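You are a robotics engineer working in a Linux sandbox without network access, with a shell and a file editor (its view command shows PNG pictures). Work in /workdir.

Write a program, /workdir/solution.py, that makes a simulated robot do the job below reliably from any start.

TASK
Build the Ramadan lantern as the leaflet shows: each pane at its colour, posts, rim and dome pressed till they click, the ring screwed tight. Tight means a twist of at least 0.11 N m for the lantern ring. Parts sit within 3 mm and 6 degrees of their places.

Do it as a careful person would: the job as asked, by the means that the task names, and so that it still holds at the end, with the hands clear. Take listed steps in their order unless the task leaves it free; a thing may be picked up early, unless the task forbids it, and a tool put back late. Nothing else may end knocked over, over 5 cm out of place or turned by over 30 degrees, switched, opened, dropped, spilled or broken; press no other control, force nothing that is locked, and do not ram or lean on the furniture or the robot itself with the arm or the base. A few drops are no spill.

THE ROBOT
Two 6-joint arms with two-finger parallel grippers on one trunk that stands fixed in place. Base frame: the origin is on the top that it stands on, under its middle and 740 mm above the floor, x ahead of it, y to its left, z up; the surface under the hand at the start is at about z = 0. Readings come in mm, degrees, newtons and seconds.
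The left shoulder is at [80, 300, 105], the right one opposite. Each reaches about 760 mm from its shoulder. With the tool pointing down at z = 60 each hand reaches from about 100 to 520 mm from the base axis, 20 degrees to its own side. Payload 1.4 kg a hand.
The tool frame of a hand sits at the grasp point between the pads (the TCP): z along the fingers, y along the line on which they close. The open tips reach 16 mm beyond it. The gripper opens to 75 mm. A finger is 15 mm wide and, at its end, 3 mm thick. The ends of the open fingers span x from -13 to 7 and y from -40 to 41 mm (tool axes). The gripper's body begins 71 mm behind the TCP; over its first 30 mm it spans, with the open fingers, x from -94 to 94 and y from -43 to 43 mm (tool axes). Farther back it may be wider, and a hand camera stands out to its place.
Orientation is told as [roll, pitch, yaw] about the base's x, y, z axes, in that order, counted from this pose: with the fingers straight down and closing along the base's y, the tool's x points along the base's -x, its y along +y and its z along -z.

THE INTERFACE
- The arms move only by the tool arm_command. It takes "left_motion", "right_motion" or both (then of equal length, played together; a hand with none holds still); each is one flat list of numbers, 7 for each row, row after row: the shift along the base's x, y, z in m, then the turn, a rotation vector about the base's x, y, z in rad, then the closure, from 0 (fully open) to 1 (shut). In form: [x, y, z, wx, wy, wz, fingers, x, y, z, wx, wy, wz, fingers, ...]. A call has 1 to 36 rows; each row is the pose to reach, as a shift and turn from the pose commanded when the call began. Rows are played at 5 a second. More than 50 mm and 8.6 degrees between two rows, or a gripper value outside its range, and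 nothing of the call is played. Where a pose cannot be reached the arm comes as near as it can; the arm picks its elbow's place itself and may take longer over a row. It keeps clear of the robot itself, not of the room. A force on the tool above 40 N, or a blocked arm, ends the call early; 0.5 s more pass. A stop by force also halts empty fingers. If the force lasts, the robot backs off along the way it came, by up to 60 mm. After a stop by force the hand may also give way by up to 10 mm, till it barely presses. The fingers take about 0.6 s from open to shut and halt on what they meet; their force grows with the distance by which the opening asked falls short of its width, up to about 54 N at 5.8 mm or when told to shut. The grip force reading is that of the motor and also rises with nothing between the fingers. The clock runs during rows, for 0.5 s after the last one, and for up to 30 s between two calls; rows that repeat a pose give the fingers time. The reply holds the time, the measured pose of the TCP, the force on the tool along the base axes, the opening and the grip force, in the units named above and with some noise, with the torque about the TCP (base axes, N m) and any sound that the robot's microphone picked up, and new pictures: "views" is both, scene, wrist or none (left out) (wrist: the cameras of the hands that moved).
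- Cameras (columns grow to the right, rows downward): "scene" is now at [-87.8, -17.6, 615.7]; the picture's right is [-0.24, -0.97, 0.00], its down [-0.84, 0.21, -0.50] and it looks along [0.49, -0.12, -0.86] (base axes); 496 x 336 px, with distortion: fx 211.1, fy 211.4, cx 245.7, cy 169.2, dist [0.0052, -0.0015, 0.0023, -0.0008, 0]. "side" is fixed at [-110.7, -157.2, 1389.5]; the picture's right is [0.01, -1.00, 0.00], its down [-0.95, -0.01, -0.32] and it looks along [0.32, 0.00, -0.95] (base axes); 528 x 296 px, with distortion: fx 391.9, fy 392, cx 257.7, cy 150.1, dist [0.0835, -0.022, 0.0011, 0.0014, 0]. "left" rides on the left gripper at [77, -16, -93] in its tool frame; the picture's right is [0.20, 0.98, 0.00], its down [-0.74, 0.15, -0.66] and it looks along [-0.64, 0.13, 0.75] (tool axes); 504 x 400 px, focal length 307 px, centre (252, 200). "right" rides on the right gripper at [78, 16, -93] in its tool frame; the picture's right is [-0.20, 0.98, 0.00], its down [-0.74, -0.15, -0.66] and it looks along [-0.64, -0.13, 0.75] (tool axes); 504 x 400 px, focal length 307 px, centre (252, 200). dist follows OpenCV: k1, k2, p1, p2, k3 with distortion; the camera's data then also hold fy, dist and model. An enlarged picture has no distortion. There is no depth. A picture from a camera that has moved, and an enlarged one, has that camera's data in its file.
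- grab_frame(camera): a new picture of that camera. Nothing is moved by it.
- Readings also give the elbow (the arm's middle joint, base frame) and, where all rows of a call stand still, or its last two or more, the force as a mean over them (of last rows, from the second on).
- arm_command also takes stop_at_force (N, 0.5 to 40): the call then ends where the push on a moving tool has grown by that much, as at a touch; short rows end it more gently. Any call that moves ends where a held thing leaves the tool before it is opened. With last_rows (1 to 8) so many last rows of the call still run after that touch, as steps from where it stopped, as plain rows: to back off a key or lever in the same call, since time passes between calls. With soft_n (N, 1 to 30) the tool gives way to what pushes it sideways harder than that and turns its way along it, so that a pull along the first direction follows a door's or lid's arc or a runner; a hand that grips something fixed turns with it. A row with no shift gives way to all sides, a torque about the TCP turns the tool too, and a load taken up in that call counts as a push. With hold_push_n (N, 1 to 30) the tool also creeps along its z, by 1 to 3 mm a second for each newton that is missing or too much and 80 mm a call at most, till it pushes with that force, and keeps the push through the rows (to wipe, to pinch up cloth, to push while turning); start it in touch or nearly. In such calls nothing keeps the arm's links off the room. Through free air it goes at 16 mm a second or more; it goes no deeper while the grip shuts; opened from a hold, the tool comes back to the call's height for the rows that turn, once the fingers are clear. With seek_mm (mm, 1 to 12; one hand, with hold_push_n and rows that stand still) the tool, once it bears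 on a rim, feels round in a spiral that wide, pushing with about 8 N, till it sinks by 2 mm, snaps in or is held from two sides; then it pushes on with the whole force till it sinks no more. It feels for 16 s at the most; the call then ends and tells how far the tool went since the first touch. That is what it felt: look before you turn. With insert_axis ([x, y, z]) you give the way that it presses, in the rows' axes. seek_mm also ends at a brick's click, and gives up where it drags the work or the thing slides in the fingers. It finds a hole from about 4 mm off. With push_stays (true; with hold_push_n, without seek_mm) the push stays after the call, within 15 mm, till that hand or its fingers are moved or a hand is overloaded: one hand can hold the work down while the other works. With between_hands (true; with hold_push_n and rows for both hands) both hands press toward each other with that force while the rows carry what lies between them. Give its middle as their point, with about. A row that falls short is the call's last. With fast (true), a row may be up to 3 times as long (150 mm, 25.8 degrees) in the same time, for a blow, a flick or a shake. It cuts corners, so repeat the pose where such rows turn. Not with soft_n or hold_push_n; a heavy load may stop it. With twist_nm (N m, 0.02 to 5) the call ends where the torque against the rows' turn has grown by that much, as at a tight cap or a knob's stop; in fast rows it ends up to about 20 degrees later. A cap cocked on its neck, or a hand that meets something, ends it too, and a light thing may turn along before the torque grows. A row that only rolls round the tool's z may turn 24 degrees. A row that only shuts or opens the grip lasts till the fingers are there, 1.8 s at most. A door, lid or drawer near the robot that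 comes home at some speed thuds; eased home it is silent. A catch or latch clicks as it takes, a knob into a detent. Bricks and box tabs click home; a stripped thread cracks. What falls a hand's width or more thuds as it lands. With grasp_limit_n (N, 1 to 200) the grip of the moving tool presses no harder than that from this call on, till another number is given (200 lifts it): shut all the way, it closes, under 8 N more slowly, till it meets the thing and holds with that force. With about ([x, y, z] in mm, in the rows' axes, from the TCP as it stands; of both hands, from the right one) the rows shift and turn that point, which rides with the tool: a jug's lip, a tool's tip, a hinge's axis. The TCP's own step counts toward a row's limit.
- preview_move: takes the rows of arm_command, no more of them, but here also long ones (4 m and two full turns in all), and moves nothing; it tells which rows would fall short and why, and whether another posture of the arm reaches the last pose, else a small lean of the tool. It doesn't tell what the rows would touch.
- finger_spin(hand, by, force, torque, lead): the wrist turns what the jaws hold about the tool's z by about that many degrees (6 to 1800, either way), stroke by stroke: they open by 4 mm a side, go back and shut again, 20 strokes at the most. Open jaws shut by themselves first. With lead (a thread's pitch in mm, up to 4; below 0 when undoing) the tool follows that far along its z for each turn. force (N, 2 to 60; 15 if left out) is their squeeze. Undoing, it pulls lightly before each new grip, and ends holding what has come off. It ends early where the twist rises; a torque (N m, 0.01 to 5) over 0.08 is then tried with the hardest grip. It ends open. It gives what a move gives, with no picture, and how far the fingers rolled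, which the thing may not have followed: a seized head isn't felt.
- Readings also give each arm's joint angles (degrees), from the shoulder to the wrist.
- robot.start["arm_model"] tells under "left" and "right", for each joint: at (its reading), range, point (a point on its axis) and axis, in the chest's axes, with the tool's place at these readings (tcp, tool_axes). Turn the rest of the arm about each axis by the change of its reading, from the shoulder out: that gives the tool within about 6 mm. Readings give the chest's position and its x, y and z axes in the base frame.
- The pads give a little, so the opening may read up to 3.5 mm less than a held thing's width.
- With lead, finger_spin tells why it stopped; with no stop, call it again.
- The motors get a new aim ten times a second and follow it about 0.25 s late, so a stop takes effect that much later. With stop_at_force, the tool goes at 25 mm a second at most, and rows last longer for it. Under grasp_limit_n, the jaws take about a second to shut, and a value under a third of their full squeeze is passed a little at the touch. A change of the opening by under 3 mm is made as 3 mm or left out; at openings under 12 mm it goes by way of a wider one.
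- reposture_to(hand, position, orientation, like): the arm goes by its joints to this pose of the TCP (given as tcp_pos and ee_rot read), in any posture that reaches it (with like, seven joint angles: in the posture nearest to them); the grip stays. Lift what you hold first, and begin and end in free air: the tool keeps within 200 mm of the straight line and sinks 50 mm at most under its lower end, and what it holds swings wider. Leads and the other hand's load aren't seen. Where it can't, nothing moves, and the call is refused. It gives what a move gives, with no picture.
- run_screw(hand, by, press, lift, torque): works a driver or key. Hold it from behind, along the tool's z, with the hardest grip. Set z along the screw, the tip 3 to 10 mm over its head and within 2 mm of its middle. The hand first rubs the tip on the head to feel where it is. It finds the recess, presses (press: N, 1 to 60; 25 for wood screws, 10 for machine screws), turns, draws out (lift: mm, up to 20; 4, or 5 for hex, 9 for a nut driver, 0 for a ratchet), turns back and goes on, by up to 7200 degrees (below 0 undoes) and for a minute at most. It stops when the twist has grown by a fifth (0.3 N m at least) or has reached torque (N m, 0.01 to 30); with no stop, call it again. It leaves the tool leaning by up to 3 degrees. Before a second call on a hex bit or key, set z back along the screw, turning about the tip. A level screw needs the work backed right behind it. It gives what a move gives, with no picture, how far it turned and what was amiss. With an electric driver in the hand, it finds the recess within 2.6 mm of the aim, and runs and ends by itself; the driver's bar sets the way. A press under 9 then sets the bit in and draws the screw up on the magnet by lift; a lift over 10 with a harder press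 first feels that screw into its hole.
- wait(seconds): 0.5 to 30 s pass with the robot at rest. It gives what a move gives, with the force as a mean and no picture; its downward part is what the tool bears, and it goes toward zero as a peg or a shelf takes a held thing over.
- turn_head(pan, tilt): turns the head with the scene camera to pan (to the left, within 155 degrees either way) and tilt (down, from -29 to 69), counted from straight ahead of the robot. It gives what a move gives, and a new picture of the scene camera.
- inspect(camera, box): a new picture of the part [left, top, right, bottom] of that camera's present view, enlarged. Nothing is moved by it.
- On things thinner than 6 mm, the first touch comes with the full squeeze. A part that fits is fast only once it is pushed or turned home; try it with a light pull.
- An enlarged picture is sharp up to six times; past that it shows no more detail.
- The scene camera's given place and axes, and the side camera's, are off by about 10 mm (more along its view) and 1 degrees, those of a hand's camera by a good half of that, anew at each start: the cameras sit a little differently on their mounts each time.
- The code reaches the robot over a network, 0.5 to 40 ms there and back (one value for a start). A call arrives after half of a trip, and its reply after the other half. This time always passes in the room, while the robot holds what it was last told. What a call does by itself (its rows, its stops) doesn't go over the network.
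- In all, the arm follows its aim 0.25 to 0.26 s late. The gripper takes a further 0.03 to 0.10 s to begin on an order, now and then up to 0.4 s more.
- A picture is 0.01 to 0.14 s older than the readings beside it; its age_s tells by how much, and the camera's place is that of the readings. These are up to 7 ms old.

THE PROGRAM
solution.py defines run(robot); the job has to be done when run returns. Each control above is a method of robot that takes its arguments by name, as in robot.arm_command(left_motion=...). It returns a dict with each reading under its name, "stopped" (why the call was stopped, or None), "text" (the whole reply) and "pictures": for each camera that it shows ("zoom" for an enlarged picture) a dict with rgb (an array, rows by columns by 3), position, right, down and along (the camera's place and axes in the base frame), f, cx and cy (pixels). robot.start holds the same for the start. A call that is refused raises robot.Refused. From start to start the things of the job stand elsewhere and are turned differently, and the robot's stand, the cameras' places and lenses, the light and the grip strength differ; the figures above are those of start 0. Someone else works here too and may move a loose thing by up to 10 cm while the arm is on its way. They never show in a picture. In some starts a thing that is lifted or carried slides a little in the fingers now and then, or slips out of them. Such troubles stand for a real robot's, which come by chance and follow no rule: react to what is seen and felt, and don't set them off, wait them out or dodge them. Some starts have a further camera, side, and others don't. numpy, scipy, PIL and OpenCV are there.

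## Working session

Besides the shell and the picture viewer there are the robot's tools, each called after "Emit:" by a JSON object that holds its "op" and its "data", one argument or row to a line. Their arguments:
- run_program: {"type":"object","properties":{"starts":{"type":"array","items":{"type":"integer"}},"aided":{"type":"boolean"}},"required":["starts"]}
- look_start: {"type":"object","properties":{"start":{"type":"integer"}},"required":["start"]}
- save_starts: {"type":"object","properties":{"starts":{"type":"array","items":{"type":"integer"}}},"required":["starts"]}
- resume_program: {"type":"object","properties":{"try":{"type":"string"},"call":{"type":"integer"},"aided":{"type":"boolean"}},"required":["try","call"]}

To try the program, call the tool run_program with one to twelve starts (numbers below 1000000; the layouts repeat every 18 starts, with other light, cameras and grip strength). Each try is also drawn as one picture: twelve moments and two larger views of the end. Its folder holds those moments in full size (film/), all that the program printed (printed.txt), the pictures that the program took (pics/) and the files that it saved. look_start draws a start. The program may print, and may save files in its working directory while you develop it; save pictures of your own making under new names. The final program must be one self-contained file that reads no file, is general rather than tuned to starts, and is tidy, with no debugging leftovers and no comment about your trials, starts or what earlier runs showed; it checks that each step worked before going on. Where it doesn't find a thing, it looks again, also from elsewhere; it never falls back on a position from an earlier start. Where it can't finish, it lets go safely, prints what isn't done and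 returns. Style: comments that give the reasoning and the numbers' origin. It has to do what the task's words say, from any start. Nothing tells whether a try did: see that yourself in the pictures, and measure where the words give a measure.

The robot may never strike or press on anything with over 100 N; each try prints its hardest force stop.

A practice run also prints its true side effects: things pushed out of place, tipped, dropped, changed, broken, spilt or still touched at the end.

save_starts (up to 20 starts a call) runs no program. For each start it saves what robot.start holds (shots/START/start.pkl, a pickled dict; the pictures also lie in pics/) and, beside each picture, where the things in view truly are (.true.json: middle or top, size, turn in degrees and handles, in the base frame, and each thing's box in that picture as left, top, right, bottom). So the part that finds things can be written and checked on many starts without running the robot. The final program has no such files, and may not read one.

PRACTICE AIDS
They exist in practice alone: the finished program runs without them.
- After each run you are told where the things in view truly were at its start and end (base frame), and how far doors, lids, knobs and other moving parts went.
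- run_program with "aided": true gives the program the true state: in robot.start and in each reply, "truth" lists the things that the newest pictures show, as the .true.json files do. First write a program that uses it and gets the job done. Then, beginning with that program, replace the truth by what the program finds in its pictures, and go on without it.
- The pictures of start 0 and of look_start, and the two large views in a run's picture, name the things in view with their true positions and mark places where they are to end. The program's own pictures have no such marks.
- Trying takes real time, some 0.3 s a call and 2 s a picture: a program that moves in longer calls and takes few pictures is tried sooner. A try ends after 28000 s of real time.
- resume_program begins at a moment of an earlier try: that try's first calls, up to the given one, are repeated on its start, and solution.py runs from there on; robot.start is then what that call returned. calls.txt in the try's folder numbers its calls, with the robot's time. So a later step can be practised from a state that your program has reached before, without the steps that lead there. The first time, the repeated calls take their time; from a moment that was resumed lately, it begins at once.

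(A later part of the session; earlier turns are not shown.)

```bash
cd /workdir; for r in 044_start1013 044_start1014 044_start1010; do echo == $r; grep -n -B7 -A4 "pop" runs/$r/log.txt | cut -c1-200 | grep -v "^.*c[0-9]*    $" | head -30; done; cat runs/048*/printed.txt | cut -c1-260 | head -30
```

```text
== 044_start1013
1157-c925    #417@923
1158-c925    #418@925
1159-c927 stroke 3 5.72 159.64 89.64 4.80 [2.2 -0.9 1.2] 
1160-c928    end 0.08 0.11 [0 -2.2 0.] 4.80 False 
1161-c932 stroke 4 5.47 70.00 90.00 36.40 [1.29 1.98 0.36] 
1162-c933    end -0.18 0.07 [0.6 -0.4 -1.] 36.40 False 
1163-c937 stroke 5 5.22 -20.30 89.70 4.40 [1.69 -0.17 -1.28] 
1164:c938   TEXT ['heard: pop'] 
1165-c938    end 0.37 0.04 [0.7 -2.6 -0.4] 4.40 False 
1166-c941 lantern [0.22 -1.05 0.92] [-0.18 0.52 0.11] 0.89 72 3.42 
1167-c942   far scene [0.13 -0.06 -0.1] 0.43 13 
1168-c943   far left [-2 -1.4 0.1] 0.72 106 
== 044_start1014
1018-c866 lantern [-0.1 -0.2 2.5] [-0.37 -0.18 0.02] 0.54 57 5.56 
1019-c867   far scene [0.7 0.55 -0.14] 1.00 7 
1020-c868   far left [2.8 -2.1 0.] 0.87 203 
1021-c868 held 0 [0.2 2 -0.] [0.62 -0.1 0.11] 0.83 339 rel [0.2 -0 220.5 1 -0 -64.7] 
1022-c868    #382@866
1023-c868    #383@868
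1024-c870 stroke 3 5.83 -64.70 90.30 4.50 [2.3 0.7 -1.1] 
1025:c871   TEXT ['heard: pop'] 
1026-c871    end 0.49 0.06 [0.7 -1.3 0.5] 4.50 False 
1027-c875 stroke 4 5.58 -154.56 90.44 36.70 [-0.06 0.05 -0.14] 
1028-c876    end 0.29 0.05 [0.9 -0.3 -0.5] 36.70 False 
1029-c880 stroke 5 5.33 -244.81 90.19 4.50 [-0.13 0.16 0.78] 
== 044_start1010
967-c826   far scene [-0.47 -1.42 -0.96] 0.82 231 
968-c827   far left [-2.5 -2 -1.] 0.88 198 
969-c827 held 0 [1.34 -0.14 1.58] [-0.28 0.02 0.97] 0.86 347 rel [0.1 -0.3 221.8 -0.2 -0.1 -94.2] 
970-c827    #369@825
971-c827    #370@826
972-c827    #371@827
973-c829 stroke 0 6.69 -94.17 28.33 36.30 [-0.3 -1.6 2.6] 
974:c830   TEXT ['heard: pop, pop', 'stopped in row 3 (right hand): the held thing left the tool; the commanded pose is now the measured one'] 
975-c830    end 18.99 0.07 [1.1 -2.7 0.5] 4.70 True 
976-c831 creep 344.99 344.85 -0.00 4.70 
977-c834 stroke 1 6.66 -105.15 17.35 5.20 [-0.89 1.03 -0.92] 
978-c835    end 0.40 0.04 [0.8 -2 0.1] 5.20 False 
width 4.80 [2.7 2.4 0.7] [-0.36 0.05 0.11]
time: 1287.1
left_tcp_pos: [201.4, 141.3, 257.1]
left_ee_rot: [-28.9, -53.6, -48.5]
left_contact_force: [0.2, -0.4, 0.1]
left_ft_torque: [-0.01, 0.05, 0.02]
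left_width: 14.0
left_gripper_force: 0.0
left_joint angles: [14.7, -31.7, 0.0, 109.0, 71.2, 37.5, -32.7]
left_elbow: [-55.0, 330.2, 330.0]
right_tcp_pos: [216.1, 17.4, 257.8]
right_ee_rot: [3.8, -60.0, 56.8]
right_contact_force: [2.7, 2.4, 0.7]
right_ft_torque: [-0.36, 0.05, 0.11]
right_width: 4.8
right_gripper_force: 59.1
right_joint angles: [64.8, -21.4, 0.0, 110.1, 31.2, 93.1, 4.0]
right_elbow: [28.1, -369.1, 351.0]
right joints allow a turn about the tool's z of: [110.0, -120.0]
chest position: [0.1, -0.0, 104.9]
chest axes: [[1.0, 0.0, 0.0], [0.0, 1.0, 0.0], [0.0, 0.0, 1.0]]
head pan, tilt: [-0.1, 52.0]
side 0 ended 10.50 True [-1.7 -19.1 3.4 -2 0.9 4.1] [5.1 0.4 -1.6] [-0.05 -0.39 -0.08] 5.20
-ahead 0 ended 16.50 True [14 2.3 1.9 0.3 -1.1 -0.4] [3 5.9 5.] [0.11 -0.15 0.03] 4.80
  press 12 False [7.8 -1.9 -5.3 -0.8 -0.9 -0.1] [-1.6 0.3 15.6] 4.40
TROUBLE the right arm fell short: stopped in row 8 (right hand): the arm was blocked; the commanded pose is now the measured one
BUILT
real 193 sim 1333 calls 940 arm 180 pics 3
```

```bash
cd /workdir; cat dev/skills.py | sed -n 1,408p | grep -v "^\s*note(" | sed -n 215,408p
```

```text
    score[:2] += 0.5, 0.3 if facing(cameras[1], target) else -9
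    shortlist = np.union1d(np.argsort(-score)[:60], [0, 1])
    shown = np.array([1 - hidden(T[:3, 3], spots, blockers).mean() for T in cameras[shortlist]])
    for best in shortlist[np.argsort(-score[shortlist] - 2.5 * shown)[:3]]:
        with contextlib.suppress(Trouble):
            return best < 2 or other.travel(choices[best], parking=True)


def measure(arm, part, search=0.0):
    """See the part and the lantern in the same pictures, so that no error of the arm comes between them.

    One camera tells little of a slide along its line of sight, so all three look. Returns the part's fit."""
    cell = arm.cell
    lantern = lantern_body(cell, part)
    around = apply(cell.base.T, np.vstack([q.points for q in lantern.model if not q.rough]))
    points = np.vstack([apply(part.T, part.points), around[around[:, 2] > part.T[2, 3] - 125]])
    near = cell.look(arm.hand, points, 8 + search)
    fit_together([(near, lantern, None)], 8)
    sure, views = lantern.good(0.3, 30), []
    if sure:
        cell.put(cell.base, lantern.T, np.trace(lantern.cov[:2, :2]) < 1.0)
    for name in ['scene'] + [arm.other.hand] * facing(cell.camera(arm.other.hand), points.mean(0)):
        far, seen = cell.look(name, points, 8 + search), lantern_body(cell, part)
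        fit_together([(far, seen, None)], 8)
        if seen.good(0.5, 50):
            views.append((far, seen.T))
    if not sure and not views:
        raise Trouble('the lantern is not where it was')
    # A part that has slid in the fingers may also have swung about the pads, and the ring may have spun on its stud.
    tries, pads, loose = [], arm.T @ shifted(2, 0, 8), 2.0 if search else 1.0
    turns = [a for a in (3, 6, 9, 13, 18, 24, 31) if a <= 6 + 2 * search] if part is arm.held else (20, 40, 60, 80) * part.spins
    for swing in sorted([0, *turns, *np.negative(turns)], key=abs):
        lantern = lantern_body(cell, part)
        if part is arm.held:
            body = Body(part.model, pads @ ry(swing) @ inv(pads) @ part.T, loose * np.array([1.3, 0.4, 1.3]),
                        loose * np.array([0.5, 1.3, 0.5]), pads, others(cell, part))
        else:
            body = Body(part.model, part.T @ rz(swing), (loose, loose, 3), (1.5, 1.5, 6), blockers=others(cell, part))
        sights = [(near, lantern, None), (near, body, None)]
        for far, seen in views:     # the other cameras' places are fitted too, as far as what they see tells them
            mount = Body(lantern.model, lantern.T, 4, 0.8).begin_at(lantern.T @ inv(seen) @ lantern.T)
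            sights += [(far, lantern, mount), (far, body, mount)]
        fit_together(sights, search)
        tries.append((body.share * body.count * math.exp(-abs(swing) / (40 * loose) * (part is arm.held)), body, lantern))
        body.sights = sights  # DBG
        if body.good(0.78 if part is arm.held else 0.6):
            break
    _, body, lantern = max(tries, key=lambda entry: entry[0])
    views = [v for v, _, m in body.sights[2::2] if not v.place(m.motion @ v.T)]  # DBG
    cell.put(cell.base, lantern.T, False)
    for v in [near] + views: note('  ', view=v, items=[(part.model, body.T, others(cell, part)), (lantern.model, lantern.T, lantern.blockers)])
    if body.good(0.3) and part is arm.held:
        part.T, arm.grip = body.T, inv(arm.T) @ body.T
    return body


def tool_for(arm, place):
    """The tool pose that has the held part at this pose on the base."""
    return arm.cell.base.T @ place @ inv(arm.grip)


def offset(arm, place):
    """Shift (mm) and turn (degrees) of the held part from this pose on the base."""
    return sixes(inv(arm.cell.base.T @ place) @ arm.T @ arm.grip)


def see_held(arm, search=0.0):
    """Measure how the held part lies over the lantern; where that is unclear, search farther for it."""
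    if not measure(arm, arm.held, search).good(0.55) and not measure(arm, arm.held, search + 7).good(0.4):
        raise Trouble('the %s is not seen in the hand' % arm.held.name)


def bring(arm, place):
    """Carry the held part to this pose on the base, and see how it lies in the hand."""
    cell = arm.cell
    cell.put(cell.base, level(cell.base.anchor))
    arm.travel(tool_for(arm, place))
    watch(arm, apply(cell.base.T @ place, (0, 0, 0)))
    see_held(arm, 6)


def hover(arm, place, point=(0, 0, 0)):
    """Bring this point of the held part to where it is at this pose on the base, going by fresh pictures."""
    arm.line(tool_for(arm, place))
    for _ in range(3):
        see_held(arm)
        miss = norm(apply(arm.held.T, point) - apply(arm.cell.base.T @ place, point))
        arm.settle(tool_for(arm, place), apply(arm.grip, point), tries=2)
        if miss < 3.0:
            break


# Where to try next (mm) when a part bears on the edge of its opening.
NUDGES = [(0, 0), (0, 0)] + [tuple(p[:2]) for p in circle(2.5, 0, 3)]


def pecks(arm, entry, point=(0, 0, 0), depth=4.5, likely=1.5):
    """Lower the held part into an opening, which it meets at the pose entry; where it bears, rub it round lightly.

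    Yields each time that the part seems to have sunk in by likely mm, and goes on trying for as long as it is
    asked to. The pictures tell heights to about 3 mm only, so it is for the caller to find out."""
    def sunk():
        return (apply(arm.cell.base.T @ entry, point) - apply(arm.held.T, point))[2]

    for nudge in NUDGES:
        there = shifted(*nudge) @ entry
        hover(arm, shifted(z=3) @ there, point)
        for radius in (0, 1.6, 3.2):
            way = [*circle(radius, -depth, 8), (radius, 0, -depth)] * (radius > 0) + [(0, 0, -depth)]
            arm.line(*[tool_for(arm, shifted(*p) @ there) for p in way], step=2, touching=True)
            if (reached := sunk()) > likely:
                yield
            if reached > likely + 2 or sunk() > depth + 1:
                break
        arm.line(shifted(z=max(4 + sunk(), 2)) @ arm.T, step=3, touching=True)
    raise Trouble('the %s finds no way into its place' % arm.held.name)


def downward(arm, force, point=(0, 0, 0)):
    """The joint torques that push this point of the held part, or of the empty tool, straight down with so many newtons."""
    return arm.torques(np.r_[-force * Z, 0, 0, 0], apply(arm.grip, point) if arm.held else point)


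def press(arm, seat, forces, point=(0, 0, 0)):
    """Press the held part straight down at this point of it, harder and harder, until it clicks.

    With nothing under it the soft arm would dive by 2 to 4 mm for each newton, and a post that stands on the tip
    of its pin would shoot out of the fingers. So the first push is light, and before a hard one the part has to be
    seen close over its seat."""
    def seated():
        off = offset(arm, seat)
        return norm(off[:2]) < 5 and -4 < off[2] < (3.2 if force > 14 else 5.6)

    for force in (4, *forces):
        if force > 14 or force > 4 and not seated():        # the hand may have slid while the part has stayed
            measure(arm, arm.held)
        if force > 4 and not seated():
            break
        arm.line(shifted(z=-max(offset(arm, seat)[2], 0) - 1) @ arm.T, step=1, push=downward(arm, force, point), touching=True)
        if arm.held.clicked:
            break
    # Some push is left on, or the arm's spring-back might pull the part off again.
    arm.relax(push=downward(arm, 2.5 * (offset(arm, seat)[2] > -8), point))
    return arm.held.clicked


def lower(arm, seat, beyond):
    """Let a loosely fitting part down to its seat; the command goes so far beyond it. Tells whether it got there."""
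    arm.line(tool_for(arm, shifted(z=-beyond) @ seat), step=2, touching=True)
    return offset(arm, seat)[2] < 5.5


def check_seat(arm, part, search=0.0):
    """See whether a part that is not held sits at the seat that it was brought to, and note that or where else it is.

    Tells whether it was seen."""
    cell, seat = arm.cell, part.seat
    part.holder, part.T = None, cell.base.T @ seat
    found = measure(arm, part, search)
    off = sixes(inv(cell.base.T @ seat) @ found.T)
    if found.good(0.3) and norm(off[:3] * (1, 1, 0.7)) < 4.5 and norm(off[3:5]) < 6 and (part.clicked or not part.clicks):
        cell.set_in(part, cell.base, seat @ rz(off[5] * part.spins))
    elif found.good(0.5):
        part.T = found.T
    return found.good(0.5) or part.holder is cell.base


def confirm(arm, part):
    check_seat(arm, part)
    if part.holder is None:
        fault = 'has not clicked' if part.clicks and not part.clicked else 'is not seen in its place'
        raise Trouble('the %s %s' % (part.name, fault))


def leave(arm, gap):
    """Let go of the part and see that it sits in its place."""
    confirm(arm, let_go(arm, gap))
```

```bash
cd /workdir; grep -c "stroke" runs/*/log.txt | grep -v ":0" | tr '\n' ' ' | sed 's/runs\///g; s/\/log.txt//g; s/_start/_/g'; echo; echo; grep -H "pop" runs/*/log.txt | cut -c1-150; echo; grep -H "blocked" runs/04[234]*/log.txt | cut -c1-170 | head -20; ls runs/044_start1013 | grep -v "^v\|^m0" | head -20
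```

```text
035_12:12 036_12:12 039_36:25 039_53:24 041_56:24 041_62:24 041_64:24 041_66:26 042_76:24 042_77:25 042_79:24 042_80:25 042_82:25 042_83:25 042_85:24 042_86:25 042_87:25 042_88:25 042_89:24 043_1008:25 043_1009:25 043_1011:24 043_1017:24 043_1020:28 043_1021:26 043_1022:24 043_1023:25 044_1010:25 044_1013:25 044_1014:25 044_1015:24 044_1018:24 044_1019:25 044_1024:25 044_1025:25 044_1026:25 044_1029:25 047_1013:9 

runs/039_start43/log.txt:c617   TEXT ['heard: pop', 'stops so far: 1'] 
runs/042_start89/log.txt:c876   TEXT ['heard: pop'] 
runs/043_start1019/log.txt:c926   TEXT ['heard: pop'] 
runs/044_start1010/log.txt:c830   TEXT ['heard: pop, pop', 'stopped in row 3 (right hand): the held thing left the tool; the commanded pose is now the
runs/044_start1013/log.txt:c938   TEXT ['heard: pop'] 
runs/044_start1014/log.txt:c871   TEXT ['heard: pop'] 
runs/048_start1013/log.txt:c934   TEXT ['heard: pop'] 

runs/043_start1014/log.txt:c35   TEXT ['the right forearm leant on something, up to 52 N', 'stopped in row 15 (right hand): the arm was blocked (forearm on something outs
calls.txt
film
film.png
joints.txt
log.txt
m1000_right_18_0.pkl
m1015_right_18_0.pkl
m1030_right_18_0.pkl
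pics
printed.txt
prof.txt
s0002_base.pkl
s0085_base.pkl
s0105_base.pkl
s0111_rim.pkl
s0164_candle.pkl
s0202_red_pane.pkl
s0241_green_pane.pkl
s0283_blue_pane.pkl
s0318_blue_pane.pkl
```

```bash
cd /workdir; cat dev/dbg.py; sed -n 1,215p dev/skills.py | grep -n "^def \|^class " 
```

```text
# ---- dev only
import pickle, time, traceback, os, warnings; warnings.simplefilter("ignore")
np.set_printoptions(precision=2, suppress=True, linewidth=200)
DBG = dict(n=0, t0=time.time(), truth={}, time=0, calls=0, draw=True, stop=None, go_on=True)
def show(T): return np.r_[T[:3, 3], Rot.from_matrix(T[:3, :3]).as_euler('xyz', degrees=True)]
def fmt(a):
    if isinstance(a, tuple): a = np.array(a, float)
    if isinstance(a, np.ndarray): return ' '.join(str((show(a) if a.shape == (4, 4) else a).round(1 if a.size and np.abs(a).max() > 2 else 2)).split()).replace('[ ', '[').replace(' ]', ']').replace('. ', ' ')
    return '%.2f' % a if isinstance(a, float) else str(a)
def where(e): return ' < '.join('%s:%d' % (f.name, f.lineno) for f in traceback.extract_tb(e.__traceback__)[:0:-1][:7])
def drawn(v, items, blockers=()):
    im = np.clip(v.rgb[:, :, ::-1] * 1.25, 0, 255).astype(np.uint8).copy()
    for model, T, *bl in items:
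        P, n, c = outline(v, model, T, bl[0] if bl else blockers)
        if not len(P): continue
        uv = v.project(apply(T, P)); off, cl = find_edges(v, uv, n, c, 3); kk = v.f / max(60, np.median(v.depth(apply(T, P))))
        for p, o, k in zip(uv, off, cl):
            cv2.circle(im, tuple(np.round(p * 8).astype(int)), 6, (0, 255, 0) if k > 0.17 and abs(o) < max(1.2, .4 * kk) else (255, 0, 255), -1, cv2.LINE_AA, 3)
    return im
def note(*a, view=None, items=(), blockers=()):
    tag = ''
    if view is not None and DBG['draw']:
        DBG['n'] += 1; tag = '#%d@%d' % (DBG['n'], view.call)
        cv2.imwrite('v%03d.jpg' % DBG['n'], drawn(view, items, blockers), [cv2.IMWRITE_JPEG_QUALITY, 85])
    with open('log.txt', 'a') as f: print('c%d' % DBG['calls'], *map(fmt, a), tag, file=f)
_call = Cell.call
def _logged(self, control, **k):
    DBG['calls'] += 1
    t = time.time(); r = _call(self, control, **k); DBG[control] = DBG.get(control, 0) + time.time() - t; DBG['last'] = r if 'left_contact_force' in r else DBG.get('last'); DBG['time'] = r.get('time', DBG['time'])
    if r.get('truth'):
        with open('truth.txt', 'a') as f: print(DBG['calls'], [(t['name'], t.get('centre'), t.get('yaw'), t.get('size')) for t in (r['truth']['things'] if isinstance(r['truth'], dict) else r['truth'])], file=f)
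    if control == 'arm_command':
        with open('joints.txt', 'a') as f: print(DBG['calls'], *np.r_[self.left.joints, self.right.joints, self.left.width, self.right.width].round(1), file=f)
    extra = [l for l in r['text'].split('\n') if l and not l.startswith(('time', 'left_', 'right_', 'chest', 'head', 'right j', 'left j', 'stops so', 'hardest press'))]
    if control == 'arm_command' and (extra or r['stopped']) or r.get('heard'): note('  TEXT', extra)
    return r
Cell.call = _logged
_look = Cell.look
def _looked(self, *a, **k):
    v = _look(self, *a, **k); v.call = DBG['calls']; return v
Cell.look = _looked
def save_state(cell, name, kind='s'):
    plain = lambda o, keys: {k: getattr(o, k) for k in keys if hasattr(o, k)}
    ix = lambda t: cell.things.index(t) if t else None
    st = dict(calls=DBG['calls'], cell=dict(plain(cell, ('floor', 'head_error', 'marks', 'site', 'clicks') + ('sightings',) * (kind == 's')), lens={k: {**{a: b for a, b in v.items() if a != 'rgb'}, 'rgb': np.zeros(v['rgb'].shape[:2] + (0,))} for k, v in cell.lens.items()}),
              arms={h: dict(plain(a, ('errors', 'slack', 'lag', 'side', 'sag', 'free_sag', 'closure', 'grip', 'push', 'aim', 'mount', 'q', 'width', 'held_width', 'balked')), held=ix(a.held), across=bool(a.held) and a.manner is getattr(a.held, 'across', 0)) for h, a in cell.arms.items()},
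              things=[dict(plain(t, ('name', 'T', 'slack', 'seat', 'place', 'home', 'anchor', 'clicked')), holder=ix(t.holder), colours=[q.colour for q in t.model]) for t in cell.things],
              walls=[(w.name, w.points, w.T, w.slack) for w in cell.walls])
    pickle.dump(st, open(kind + '%04d_%s.pkl' % (DBG['calls'], name.replace(' ', '_')), 'wb'))
def load_state(cell, path):
    st = pickle.load(open(path, 'rb')); DBG['calls'] = st['calls']; cell.__dict__.update(st['cell'])
    cell.walls = [Thing(n, [Piece(None, P)], T, s) for n, P, T, s in st['walls']]
    for t, d in zip(cell.things, st['things']):
        colours = d.pop('colours'); t.__dict__.update(d); t.holder = None if d['holder'] is None else cell.things[d['holder']]
        if 'anchor' not in d: t.anchor = t.T
        if t is cell.base: t.model = base_model(colours[2::2])
        elif t.name.endswith('pane'): t.model = pane_model(colours[0])
        elif t.name == 'crown': t.model = crown_model(t.holder is None and not any(a['held'] == cell.things.index(t) for a in st['arms'].values()))
    for h, a in cell.arms.items():
        a.__dict__.update(st['arms'][h]); a.held = None if a.held is None else cell.things[a.held]; a.manner = a.held and (a.held.across if getattr(a, 'across', 0) else getattr(a.held, 'hold', 0))
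class Enough(BaseException): pass
_measure = measure
def measure(arm, part, search=0.0):
    save_state(arm.cell, '%s_%d_%d' % (arm.hand, arm.cell.things.index(part), search), 'm'); return _measure(arm, part, search)
_persist = persist
def persist(cell, thing, step, tries=8):
    top = not DBG.get('depth'); DBG['depth'] = DBG.get('depth', 0) + 1
    def guarded(cell, thing):
        save_state(cell, thing.name)
        try: return step(cell, thing)
        except Trouble: raise
        except Exception as e: note('CRASH', repr(e), where(e)); raise Trouble('CRASH ' + repr(e) + where(e))
    guarded.__name__ = getattr(step, '__name__', 'pull')
    try:
        if top and DBG['stop'] and thing.name.endswith(DBG['stop']): raise Enough
        return _persist(cell, thing, guarded, tries)
    except Trouble:
        if not (top and DBG['go_on'] and thing.name.endswith(('candle', 'pane'))): raise
        print('SKIPPED', thing.name); note('SKIPPED', thing.name); clear_hands(cell); cell.parts.remove(thing)
    finally: DBG['depth'] -= 1
def run(robot):
    import cProfile, pstats
    if 'left' not in robot.start.get('pictures', {}): robot.start['pictures'] = pickle.load(open('/workdir/shots/0/start.pkl', 'rb'))['pictures']
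    pr = cProfile.Profile(); cell = Cell(robot); furnish(cell); DBG['cell'] = cell
    try:
        try: pr.runcall(main, cell); print('BUILT'); note('BUILT')
        except Trouble as e: print('GAVE UP', e); note('GAVE UP', e)
        except Enough: print('ENOUGH')
        save_state(cell, 'end'); clear_hands(cell)
    except Exception as e: print('CRASH', where(e), repr(e)); note('CRASH', repr(e), where(e))
    pstats.Stats(pr, stream=open('prof.txt', 'w')).sort_stats('cumtime').print_stats(45)
    print('real %.0f sim %.0f calls %d arm %.0f pics %.0f' % (time.time() - DBG['t0'], DBG['time'], DBG['calls'], DBG.get('arm_command', 0), DBG.get('inspect', 0)))
    if DBG['stop']: robot.turn_head(pan=150, tilt=-20)
def main(cell): build(cell)
3:class Hold:
14:def held_at(point, tilt, pad=(2, 0, 8)):
19:def on_axis(height, tilts, inset=4.0):
24:def ease(arm, poses, opening, ignore):
38:def approach(T, distance):
46:def ease_at(arm, poses, opening, ignore, height=30.0):
58:def choose_grasp(arms, part, holds, goals, hover):
74:def take(arm, part, hold, grasp, **doubt):
108:def see_lean(arm):
122:def grab(cell, part, holds, goals, hover, arms=None):
140:def pass_on(giver, goals, hover):
172:def easiest(arm, goals, hover):
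180:def let_go(arm, gap=14.0, away=35.0):
190:def lantern_body(cell, without=None):
202:def facing(camera, target):
206:def watch(arm, target):
```

```bash
cd /workdir; cat > tmp/st.py <<'E'
import re,glob,numpy as np
rows=[]
for f in sorted(glob.glob('runs/04[1-4]*/log.txt')):
    L=open(f).read().split('\n')
    for i,l in enumerate(L):
        m=re.match(r'c\d+ stroke (\d+) (\S+) (\S+) (\S+) (\S+) \[(.*)\]',l)
        if m:
            o=[float(x) for x in m.group(6).split()]
            rows.append([int(m.group(1)),float(m.group(2)),float(m.group(4)),float(m.group(5)),*o,'pop' in L[i+1]])
R=np.array(rows,float)
np.set_printoptions(precision=2,suppress=True,linewidth=150)
for name,s in (('face',R[:,3]<10),('edge',R[:,3]>10)):
    A=R[s]; print(name,len(A),'mean',A[:,4:7].mean(0),'sd',A[:,4:7].std(0))
    h=np.hypot(A[:,4],A[:,5]); print(' xy pct',np.percentile(h,[50,75,90,97,100]),' z pct',np.percentile(A[:,6],[0,3,10,50,90,97,100]))
    print(' with push',(A[:,1]>5).sum(),' x>1.6&z<-1',((A[:,4]>1.6)&(A[:,6]<-1)).sum(), ' & push',((A[:,4]>1.6)&(A[:,6]<-1)&(A[:,1]>5)).sum())
print(R[R[:,-1]>0])
A=R[(R[:,3]<10)&(R[:,4]>1.5)]; print(A[np.argsort(A[:,6])][:25])
E
python3 tmp/st.py; grep -n -B6 -A3 "pop" runs/039_start43/log.txt runs/042_start89/log.txt runs/043_start1019/log.txt | cut -c1-190 | grep -v "#[0-9]*@"
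```

```text
face 403 mean [0.67 0.42 0.29] sd [1.57 0.84 1.32]
 xy pct [1.61 2.41 2.96 3.54 4.9 ]  z pct [-3.8  -2.37 -0.9   0.3   1.6   2.3   9.4 ]
 with push 111  x>1.6&z<-1 5  & push 5
edge 415 mean [0.6  0.36 0.13] sd [1.43 0.99 1.31]
 xy pct [1.62 2.27 2.82 3.3  4.59]  z pct [-5.3  -3.07 -0.95  0.22  1.28  2.2   6.3 ]
 with push 118  x>1.6&z<-1 4  & push 0
[[ 0.    6.69 28.33 36.3  -0.3  -1.6   2.6   1.  ]
 [ 5.    5.22 89.7   4.4   1.69 -0.17 -1.28  1.  ]
 [ 3.    5.83 90.3   4.5   2.3   0.7  -1.1   1.  ]]
[[ 1.    6.49 90.32  4.8   1.6  -0.2  -3.1   0.  ]
 [ 0.    6.23 93.14  5.    1.7   2.   -3.    0.  ]
 [ 1.    6.9  90.74  4.6   2.2   1.1  -1.7   0.  ]
 [15.    2.86 90.07  4.8   1.52 -0.69 -1.32  0.  ]
 [ 5.    5.22 89.7   4.4   1.69 -0.17 -1.28  1.  ]
 [ 7.    5.21 89.18  4.5   2.5   0.1  -1.2   0.  ]
 [ 3.    5.83 90.3   4.5   2.3   0.7  -1.1   1.  ]
 [17.    2.33 89.6   4.5   2.8   1.   -0.9   0.  ]
 [15.    2.63 90.75  4.8   3.5   0.7  -0.9   0.  ]
 [ 7.    4.66 90.27  4.8   2.2   1.   -0.9   0.  ]
 [ 9.    4.6  87.4   4.5   3.4  -0.1  -0.9   0.  ]
 [23.    0.95 90.2   4.6   1.51 -0.35 -0.88  0.  ]
 [11.    3.85 89.53  4.5   3.2   1.1  -0.8   0.  ]
 [26.    0.28 39.98  4.9   1.53 -1.93 -0.7   0.  ]
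 [13.    3.36 89.59  4.5   2.6  -0.2  -0.7   0.  ]
 [17.    2.36 90.7   4.9   1.86  0.01 -0.61  0.  ]
 [17.    2.59 90.19  4.5   2.8   0.6  -0.6   0.  ]
 [17.    2.28 90.43  4.6   2.2   0.3  -0.6   0.  ]
 [11.    4.1  90.17  4.5   2.4  -0.1  -0.5   0.  ]
 [ 9.    4.56 86.98  4.6   1.71  0.17 -0.47  0.  ]
 [15.    2.95 90.17  4.3   1.56 -0.54 -0.41  0.  ]
 [15.    2.82 86.9   4.5   3.5  -0.4  -0.4   0.  ]
 [11.    4.1  89.86  4.5   3.2  -0.7  -0.4   0.  ]
 [ 3.    6.23 87.21  4.5   1.83  0.35 -0.38  0.  ]
 [19.    1.82 90.78  4.6   2.7   1.8  -0.3   0.  ]]
runs/039_start43/log.txt-885-c614   TEXT ['stops so far: 1'] 
runs/039_start43/log.txt-886-c614 rub 1.60 3.70 [-0.1 -0 -3.7 0.1 -0 0.] [0.6 0.8 0.2] 
runs/039_start43/log.txt-887-c615   TEXT ['stops so far: 1'] 
runs/039_start43/log.txt-888-c615 press 12 False [-0.67 -0.49 1.42 0.13 -0.03 0.25] [-1.1 1.5 13.9] 2.90 
runs/039_start43/log.txt-889-c616   TEXT ['heard: snap', 'stops so far: 1'] 
runs/039_start43/log.txt-890-c616 press 24 True [-0.8 -1.2 -4 -0.2 0.4 0.4] [1.4 5.1 21.6] 2.90 
runs/039_start43/log.txt:891:c617   TEXT ['heard: pop', 'stops so far: 1'] 
runs/039_start43/log.txt-892-c618   TEXT ['stops so far: 1'] 
runs/039_start43/log.txt-893-c619   TEXT ['stops so far: 1'] 
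runs/039_start43/log.txt-894-c620 lantern [-0.37 -1.29 1.7] [-0.02 -0.04 -0.06] 0.92 129 
--
runs/042_start89/log.txt-1164-c872 held -6 [0.4 0 2.4] [0.03 2 0.05] 0.63 272 rel [-1.6 -1.2 226.2 4 0.1 130.3] 
runs/042_start89/log.txt-1165-c872 held 6 [-0.06 0.03 -0.8] [0.2 -4.2 0.1] 0.66 279 rel [1.1 1.1 226.2 -1.9 -0 129.9] 
runs/042_start89/log.txt-1169-c874 hover 1.27 [0.3 -1.6 0.48 -0.19 -0.42 -0.29] 
runs/042_start89/log.txt:1170:c876   TEXT ['heard: pop'] 
runs/042_start89/log.txt-1171-c877 lantern [-2.3 -1.1 0.5] [-0.04 0.35 1.06] 0.56 103 2.60 
runs/042_start89/log.txt-1172-c878   far scene [1.04 0.42 -0.67] 0.80 209 
runs/042_start89/log.txt-1173-c879   far left [0.97 -1.13 -1.64] 0.86 208 
--
runs/043_start1019/log.txt-1177-c923 held -3 [0.47 -0.12 0.85] [0.2 2.1 0.1] 0.68 135 rel [-0.2 0.1 221.8 1 -0.3 134.1] 
runs/043_start1019/log.txt-1178-c923 held 6 [-0.5 -0.08 -1.] [-0 -2.6 0.1] 0.63 132 rel [1.7 1.7 222.4 -3.3 -0.3 134.6] 
runs/043_start1019/log.txt-1179-c923 held -6 [1.02 -0.15 1.83] [0.1 2.9 0.1] 0.70 139 rel [-1.2 -0.9 221.5 3.1 -0.3 134.1] 
runs/043_start1019/log.txt-1182-c923 on stud [0.2 0.1 6.9 1 -0.3 -0.9] [0.7 -0.1 3.3] 
runs/043_start1019/log.txt:1183:c926   TEXT ['heard: pop'] 
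runs/043_start1019/log.txt-1184-c927 turned [-10.6 1.7 14.2 -5.9 -5.6 -76.7] 
runs/043_start1019/log.txt-1185-c930 lantern [-0.01 -0 -0.02] [0 -0 0.] 0.00 0 17.99 
runs/043_start1019/log.txt-1186-c931   far scene [3.6 2.1 -0.2] 0.50 6 
```

```bash
cd /workdir; cat runs/04[1-4]*/log.txt | grep -o "heard: [a-z ,]*" | sort | uniq -c; awk '$1>=921 && $1<=928' runs/043_start1019/joints.txt; sed -n 1183,1186p runs/043_start1019/log.txt | cut -c1-200; grep "range" runs/043_start1019/log.txt; echo; sed -n 1170,1200p runs/042_start89/log.txt | grep "on stud\|turned\|pulled\|seat\|stroke" ; echo; for f in runs/04[1-4]*/log.txt; do grep "stroke" $f | tail -1 | cut -d' ' -f3-6; done | tr '\n' ';'; for f in runs/04[34]*/log.txt; do echo -n "$(grep -o 'snap' $f | wc -l) "; done
```

```text
      4 heard: pop
      1 heard: pop, pop
    316 heard: snap
      2 heard: thud
921 1.1 -22.8 61.1 81.6 -1.6 -0.1 34.3 -13.7 135.5 -28.0 71.4 3.7 39.4 20.9
924 1.1 -22.8 61.1 81.6 -1.6 -0.1 41.9 -28.0 141.4 -18.0 43.9 5.0 39.4 20.9
925 1.1 -22.8 61.1 81.6 -1.6 -0.1 57.5 -36.1 144.3 -13.4 8.6 2.7 39.4 21.1
926 1.1 -22.8 61.1 81.6 -1.6 -0.1 76.6 -33.6 143.0 -14.8 -29.1 3.4 39.4 21.1
927 1.1 -22.8 61.1 81.6 -1.6 -0.1 88.7 -22.1 137.2 -19.1 -59.2 2.3 39.4 21.1
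928 1.1 -22.8 61.1 81.6 -1.6 -0.1 90.8 -22.2 134.5 -13.4 -57.5 7.0 39.4 21.1
c926   TEXT ['heard: pop'] 
c927 turned [-10.6 1.7 14.2 -5.9 -5.6 -76.7] 
c930 lantern [-0.01 -0 -0.02] [0 -0 0.] 0.00 0 17.99 
c931   far scene [3.6 2.1 -0.2] 0.50 6 
c853 range 95.00 100.00 
c934 range 95.00 100.00 
c939 range 97.50 95.00 
c943 range 97.50 95.00 
c947 range 97.50 95.00 

c879 on stud [0.2 -0.5 7.1 -0 0.1 -1.6] [0.8 2.4 3.2] 
c883 turned [1.8 0.8 9.8 0.9 0.5 -80.3] 
c888 pulled -1.03 [2.2 0.3 6.9 3.9 -2.1 -80.] [1.3 1.3 -2.8] 

23 1.00 -29.65 90.35;23 0.90 -134.98 90.02;23 0.85 -233.51 91.49;25 0.97 37.57 90.07;23 0.82 -194.76 90.24;24 1.00 130.49 90.49;23 0.79 -247.44 90.06;24 0.91 77.42 87.42;24 0.42 7.96 90.46;24 1.15 135.72 88.22;23 0.61 -356.97 90.53;24 0.80 77.48 89.98;24 1.30 85.53 90.53;24 0.76 10.39 90.39;23 0.89 -229.54 90.46;24 0.52 -102.97 87.03;24 0.68 138.13 88.13;23 1.04 -224.10 90.90;23 0.85 -78.52 91.48;27 0.32 19.30 91.80;25 0.41 -232.02 90.48;23 1.02 -252.61 89.89;24 0.73 -154.57 90.43;24 0.94 146.86 89.36;24 0.43 69.69 89.69;24 0.72 -155.37 89.63;23 0.97 -247.88 89.62;23 0.52 -232.04 90.46;24 0.77 131.97 89.47;24 1.08 80.76 90.76;24 0.67 129.20 89.20;24 1.31 -44.60 90.40;24 0.45 47.54 95.04;8 8 8 8 0 5 8 8 8 8 8 8 8 4 8 8 8 0 8 8 8 8 8 8 
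```

```bash
cd /workdir; sed -n 1,121p dev/skills.py | grep -v "^\s*note("; sed -n 172,214p dev/skills.py; sed -n '/^def build/,$p' dev/steps.py; cat dev/main.py
```

```text
# ---------------------------------------------------------------- taking a thing

class Hold:
    """Ways to take a thing: tool poses on it, what each costs, the opening to come with and its width there.

    bear is how far below the grasp to aim where the fingertips are to rest on a shoulder of the part, and
    lead is the length of the straight way up to the grasp."""

    def __init__(self, poses, costs, opening, width, bear=0.0, lead=40.0):
        self.poses, self.costs = poses.reshape(-1, 4, 4), np.broadcast_to(costs, poses.shape[:-2]).ravel()
        self.opening, self.width, self.bear, self.lead = opening, width, bear, lead


def held_at(point, tilt, pad=(2, 0, 8)):
    """Tool poses that point along a part's x, tilted so far, and have this point of it on this spot of the pads."""
    return shifted(*point) @ ry(-np.asarray(tilt, float)) @ DOWN @ shifted(*-np.array(pad, float))


def on_axis(height, tilts, inset=4.0):
    """Grasps on a round part with the fingertips' low corners at about this height, and its axis so far in from them."""
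    return held_at((0, 0, height + inset * np.tan(np.radians(tilts))), tilts, (7 - inset, 0, TIP))


def ease(arm, poses, opening, ignore):
    """How comfortably the empty arm takes each of these tool poses: joint range to spare plus room.

    Other things being equal, the wrist is best left unrolled, and the arm away from where it has balked."""
    postures = ik(arm.hand, poses)
    spare = arm.margin(postures)
    score = np.full(spare.shape, -np.inf)
    if np.any(spare > 2):
        room = clearance(arm, postures[spare > 2], opening, ignore, loaded=False, alone=True, enough=12.0)
        score[spare > 2] = np.where(room > 0, np.minimum(spare[spare > 2], 14) + room, -np.inf)
    balks = np.sum(np.linalg.norm(postures[..., None, :] - arm.balked, axis=-1) < 15, -1)
    return score - 0.03 * np.abs(postures[..., 5]) - 10 * balks


def approach(T, distance):
    """The tool pose so far before a grasp: between straight up and straight back along the fingers."""
    away = np.asarray(Z - 0.6 * T[..., :3, 2])
    out = np.array(T)
    out[..., :3, 3] += distance * away / np.linalg.norm(away, axis=-1, keepdims=True)
    return out


def ease_at(arm, poses, opening, ignore, height=30.0):
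    """The same for a whole visit to each of these grasps: coming up to it, and moving straight up or down there."""
    score = ease(arm, poses, opening, ignore)
    for others_too in (approach(poses, 40), shifted(z=height) @ poses):
        open_yet = np.isfinite(score)
        score[open_yet] = np.minimum(score[open_yet], ease(arm, others_too[open_yet], opening, ignore))
    return score


Grasp = collections.namedtuple('Grasp', 'score arm hold tool pose', defaults=[None] * 4)


def choose_grasp(arms, part, holds, goals, hover):
    """The way to take a part with which both taking it and setting it down at one of the goals (if any) are easiest.

    It names the arm (None if no grasp will do), the hold, the tool's pose on the part and the part's pose, turned to suit."""
    best = Grasp(-np.inf)
    for arm, hold in itertools.product(arms, holds):
        score = ease_at(arm, (part.T @ part.alike)[:, None] @ hold.poses, hold.opening, [part]) - hold.costs
        usable = np.isfinite(score).any(0)
        if usable.any() and goals is not None:
            score[:, usable] += ease_at(arm, goals[:, None] @ hold.poses[usable], hold.opening, [part], hover).max(0)
        i, j = np.unravel_index(np.argmax(score), score.shape)
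        if score[i, j] > best.score:
            best = Grasp(score[i, j], arm, hold, hold.poses[j], part.T @ part.alike[i])
    return best


def take(arm, part, hold, grasp, **doubt):
    """Come up to a part, looking at it on the way, and close on it."""
    # A part in a holder is held to its place but may lean; on the table it is the other way round.
    doubt = {'shift': (4, 4, 2), 'tilt': (2, 2, 3)} if part.holder else doubt
    arm.closure = 1 - hold.opening / FULL_OPENING
    arm.travel(approach(part.T @ grasp, hold.lead))
    if not see(arm, part, search=14, **doubt):
        raise Trouble('the %s is not where it was' % part.name)
    part.maybe_upset = True
    arm.line(approach(part.T @ grasp, 14))
    see(arm, part, search=0, **doubt)
    if hold.bear:
        arm.settle(shifted(z=9) @ part.T @ grasp, (2, 0, TIP))
        arm.line(shifted(z=-hold.bear) @ part.T @ grasp, step=3, touching=True)
    else:
        arm.settle(part.T @ grasp, (2, 0, 8), 1.5, 2)
    off = sixes(inv(arm.T) @ part.T @ grasp)
    arm.fingers(0)
    lean = math.degrees(math.asin(grasp[2, 1])) * part.round
    if not max(hold.width - 5.0, 1.0) < arm.width < hold.width + 2.5 + 0.3 * abs(lean):
        arm.fingers(hold.opening)
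        arm.line(approach(arm.T, hold.lead))
        raise Trouble('the fingers missed the %s' % part.name)
    part.taken_from = (part.holder, part.seat)
    part.holder, part.seat, part.clicked, arm.manner = None, None, False, hold
    # The pads have centred the part between them and turned it flat against them.
    arm.hold(part, small(off * [1, 0, 1, 0, 1, 0]) @ inv(grasp))
    if abs(lean) > 1 and arm.other.station is PARKED:
        see_lean(arm)


def see_lean(arm):
    """Lift a round part that was taken askew, and see how far the pads have turned it flat."""
    part = arm.held
    arm.line(shifted(z=8) @ arm.T)
    view, pads = arm.cell.look(arm.hand, apply(part.T, part.points), 22), arm.T @ shifted(2, 0, 8)
    flat = np.cross(part.T[:3, 2], unit(part.T[:3, 2] - pads[:3, 1] * (part.T[:3, 2] @ pads[:3, 1])))
    fits = [fit([view], part.model, pose(turn(share * flat), pads[:3, 3]) @ shifted(*-pads[:3, 3]) @ part.T,
                1.5, 2.5, 3, pads, others(arm.cell, part)) for share in (1.0, 0.66, 0.33, 0.0)]
    found = max(fits, key=lambda body: body.share * body.count)
    part.T = found.T
    arm.hold(part, inv(arm.T) @ part.T)


def easiest(arm, goals, hover):
    """Of the poses that would all do for the held part, the one that the arm reaches best."""
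    score = ease_at(arm, goals @ inv(arm.grip), arm.width + 10, [arm.held], hover)
    if np.isinf(score).all():
        raise Trouble('the %s cannot be brought to its place as it is held' % arm.held.name)
    return np.argmax(score)


def let_go(arm, gap=14.0, away=35.0):
    """Open the fingers by so much and draw them away."""
    part, arm.held = arm.held, None
    arm.fingers(min(arm.width + gap, FULL_OPENING))
    arm.line(approach(arm.T, away))
    return part


# ---------------------------------------------------------------- bringing a part into the lantern

def lantern_body(cell, without=None):
    """The base with what is built into it. Panes and candle stand loosely, so nothing is measured by them."""
    model, parts = list(cell.base.model), [part for part in cell.parts_in(cell.base) if part is not without]
    for part in parts:
        for q in part.model:
            colour = 'gold' if q.colour == 'brass' else q.colour
            model.append(Piece(colour, q.points, q.normal, q.rough or colour in COLOURS + ('wax', 'white')).placed(part.seat))
    # Were each fit drawn to the last one, what the pictures leave open would drift from look to look.
    body = Body(model, level(cell.base.anchor), (3, 3, 2), (0.6, 0.6, 1.2), blockers=others(cell, cell.base, *parts))
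    return body.begin_at(cell.base.T)


def facing(camera, target):
    return angle(target - camera[:3, 3], camera[:3, :3] @ (0, -0.2, 1)) < 25


def watch(arm, target):
    """See to it that a second camera has this spot in view, past the lantern and across the holding hand's own view.

    That is the head's or the other hand's where they are, if they will do; else the other hand goes to a better place."""
    cell, other = arm.cell, arm.other
    choices = np.vstack([other.joints, other.joints, viewpoints(other, target, (190, 330), 1200, 80, (15, 75), False)])
    blockers = others(cell, arm.held) + arm_blockers(arm.hand, arm.joints, arm.width)
    spots, own = target + np.vstack([circle(7, 2, 6), circle(7, 18, 6)]), unit((target - cell.camera(arm.hand)[:3, 3])[:2])
    cameras = other.camera(choices)
def build(cell):
    for arm in cell.arms.values():      # the fingertips may begin just between the tops of the panes
        with contextlib.suppress(Trouble):
            arm.line(shifted(z=20) @ arm.T @ ry(-6))
    for step in (survey_room, survey_table, set_base):
        persist(cell, cell.base, step)
    for part in in_order(cell):
        persist(cell, part, set_part)


def clear_hands(cell):
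    """Set down what is still held, and park the arms."""
    for _ in range(3):
        for arm in cell.arms.values():
            with contextlib.suppress(Trouble, ValueError):
                free_hands(cell)
                if arm.held:
                    set_aside(arm)
                arm.park()


def run(robot):
    cell = Cell(robot)
    furnish(cell)
    try:
        build(cell)
        print('The lantern is built.')
    except Exception as trouble:
        missing = [part.name for part in cell.parts if part.holder is not cell.base]
        print('Giving up: %s. Not done: %s.' % (trouble, ', '.join(missing + ['tightening the ring'])))
    finally:
        clear_hands(cell)
```

```bash
cd /workdir; sed -n '/^def furnish/,/^def build/p' dev/steps.py; cat dev/body.py | sed -n 1,70p | grep -n -i "finger" ; grep -n "fitting\|clicked" dev/*.py | grep -v "^dev/t[0-9]" | cut -c1-140
```

```text
def furnish(cell):
    cell.parts, cell.leaflet = make_parts(), Thing('leaflet', LEAFLET)
    cell.racks = [Thing('pane rack', PANE_RACK), Thing('post rack', POST_RACK)]
    cell.things += cell.parts + cell.racks + [cell.leaflet]
    for rack, step in zip(cell.racks, (set_pane, set_post)):
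        for part, y in zip([p for p in cell.parts if p.step is step], RACK_PLACES):
            part.holder, part.seat = rack, shifted(0, y, RACK_FLOOR)


def in_order(cell):
    """The parts in the leaflet's order. Of panes and posts the far places come first, so that none hides the next one.

    The posts are taken from right to left: the one nearest the leaflet may need its rack pulled, by one of the others."""
    def nearness(place):
        return -norm(apply(cell.base.T, place[:3, 3]) - cell.left.shoulder)

    posts = cell.parts_in(cell.racks[1])
    for post, place in zip(sorted(posts, key=lambda p: p.T[1, 3]), sorted((p.place for p in posts), key=nearness)):
        post.place = place
    steps = [part.step for part in cell.parts]
    return sorted(cell.parts, key=lambda p: (steps.index(p.step), nearness(p.place)))


def build(cell):
2:# Measured in its pictures, in tool axes. A finger is a right-angled plate: its straight edge faces the
dev/cell.py:18:        self.fitting = None     # the part that is being built in
dev/cell.py:62:        if self.fitting and ('snap' in heard or 'pop' in heard):        # a pop is a click coming undone
dev/cell.py:63:            self.fitting.clicked = heard.rfind('snap') > heard.rfind('pop')
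dev/dbg.py:47:              things=[dict(plain(t, ('name', 'T', 'slack', 'seat', 'place', 'home', 'anchor', 'clicked')), holder=ix(t.holder)
dev/head.py:5:  - Each part is found by fitting its outline to pictures, and seen once more just before it is taken.
dev/room.py:19:        self.clicked, self.maybe_upset, self.taken_from = False, False, (None, None)
dev/sim.py:231:                twin = w.things[cell.things.index(p)]; cell.set_in(p, cell.base, p.place); p.clicked = True
dev/skills.py:101:    part.holder, part.seat, part.clicked, arm.manner = None, None, False, hold
dev/skills.py:366:        note('press', force, arm.held.clicked, offset(arm, seat), arm.force, arm.width)
dev/skills.py:367:        if arm.held.clicked:
dev/skills.py:371:    return arm.held.clicked
dev/skills.py:375:    """Let a loosely fitting part down to its seat; the command goes so far beyond it. Tells whether it got there."""
dev/skills.py:390:    if found.good(0.3) and norm(off[:3] * (1, 1, 0.7)) < 4.5 and norm(off[3:5]) < 6 and (part.clicked or not part.clicks):
dev/skills.py:400:        fault = 'has not clicked' if part.clicks and not part.clicked else 'is not seen in its place'
dev/steps.py:7:        if arm.push.any() and not (part and part.clicked):
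dev/steps.py:10:            if part and (arm.width < 0.4 * arm.held_width or part not in cell.parts or part.clicked):
dev/steps.py:331:        note('collar', force, rim.clicked, sixes(inv(goal) @ arm.T), sunk, arm.force, arm.width)
dev/steps.py:332:        if rim.clicked or sunk > 6 + 0.3 * force:       # the joints' flex alone makes it seem to sink 0.3 mm a newton
dev/steps.py:347:    confirm(arm if rim.clicked else press_collar(cell, rim), rim)
dev/steps.py:593:    cell.fitting = part
```

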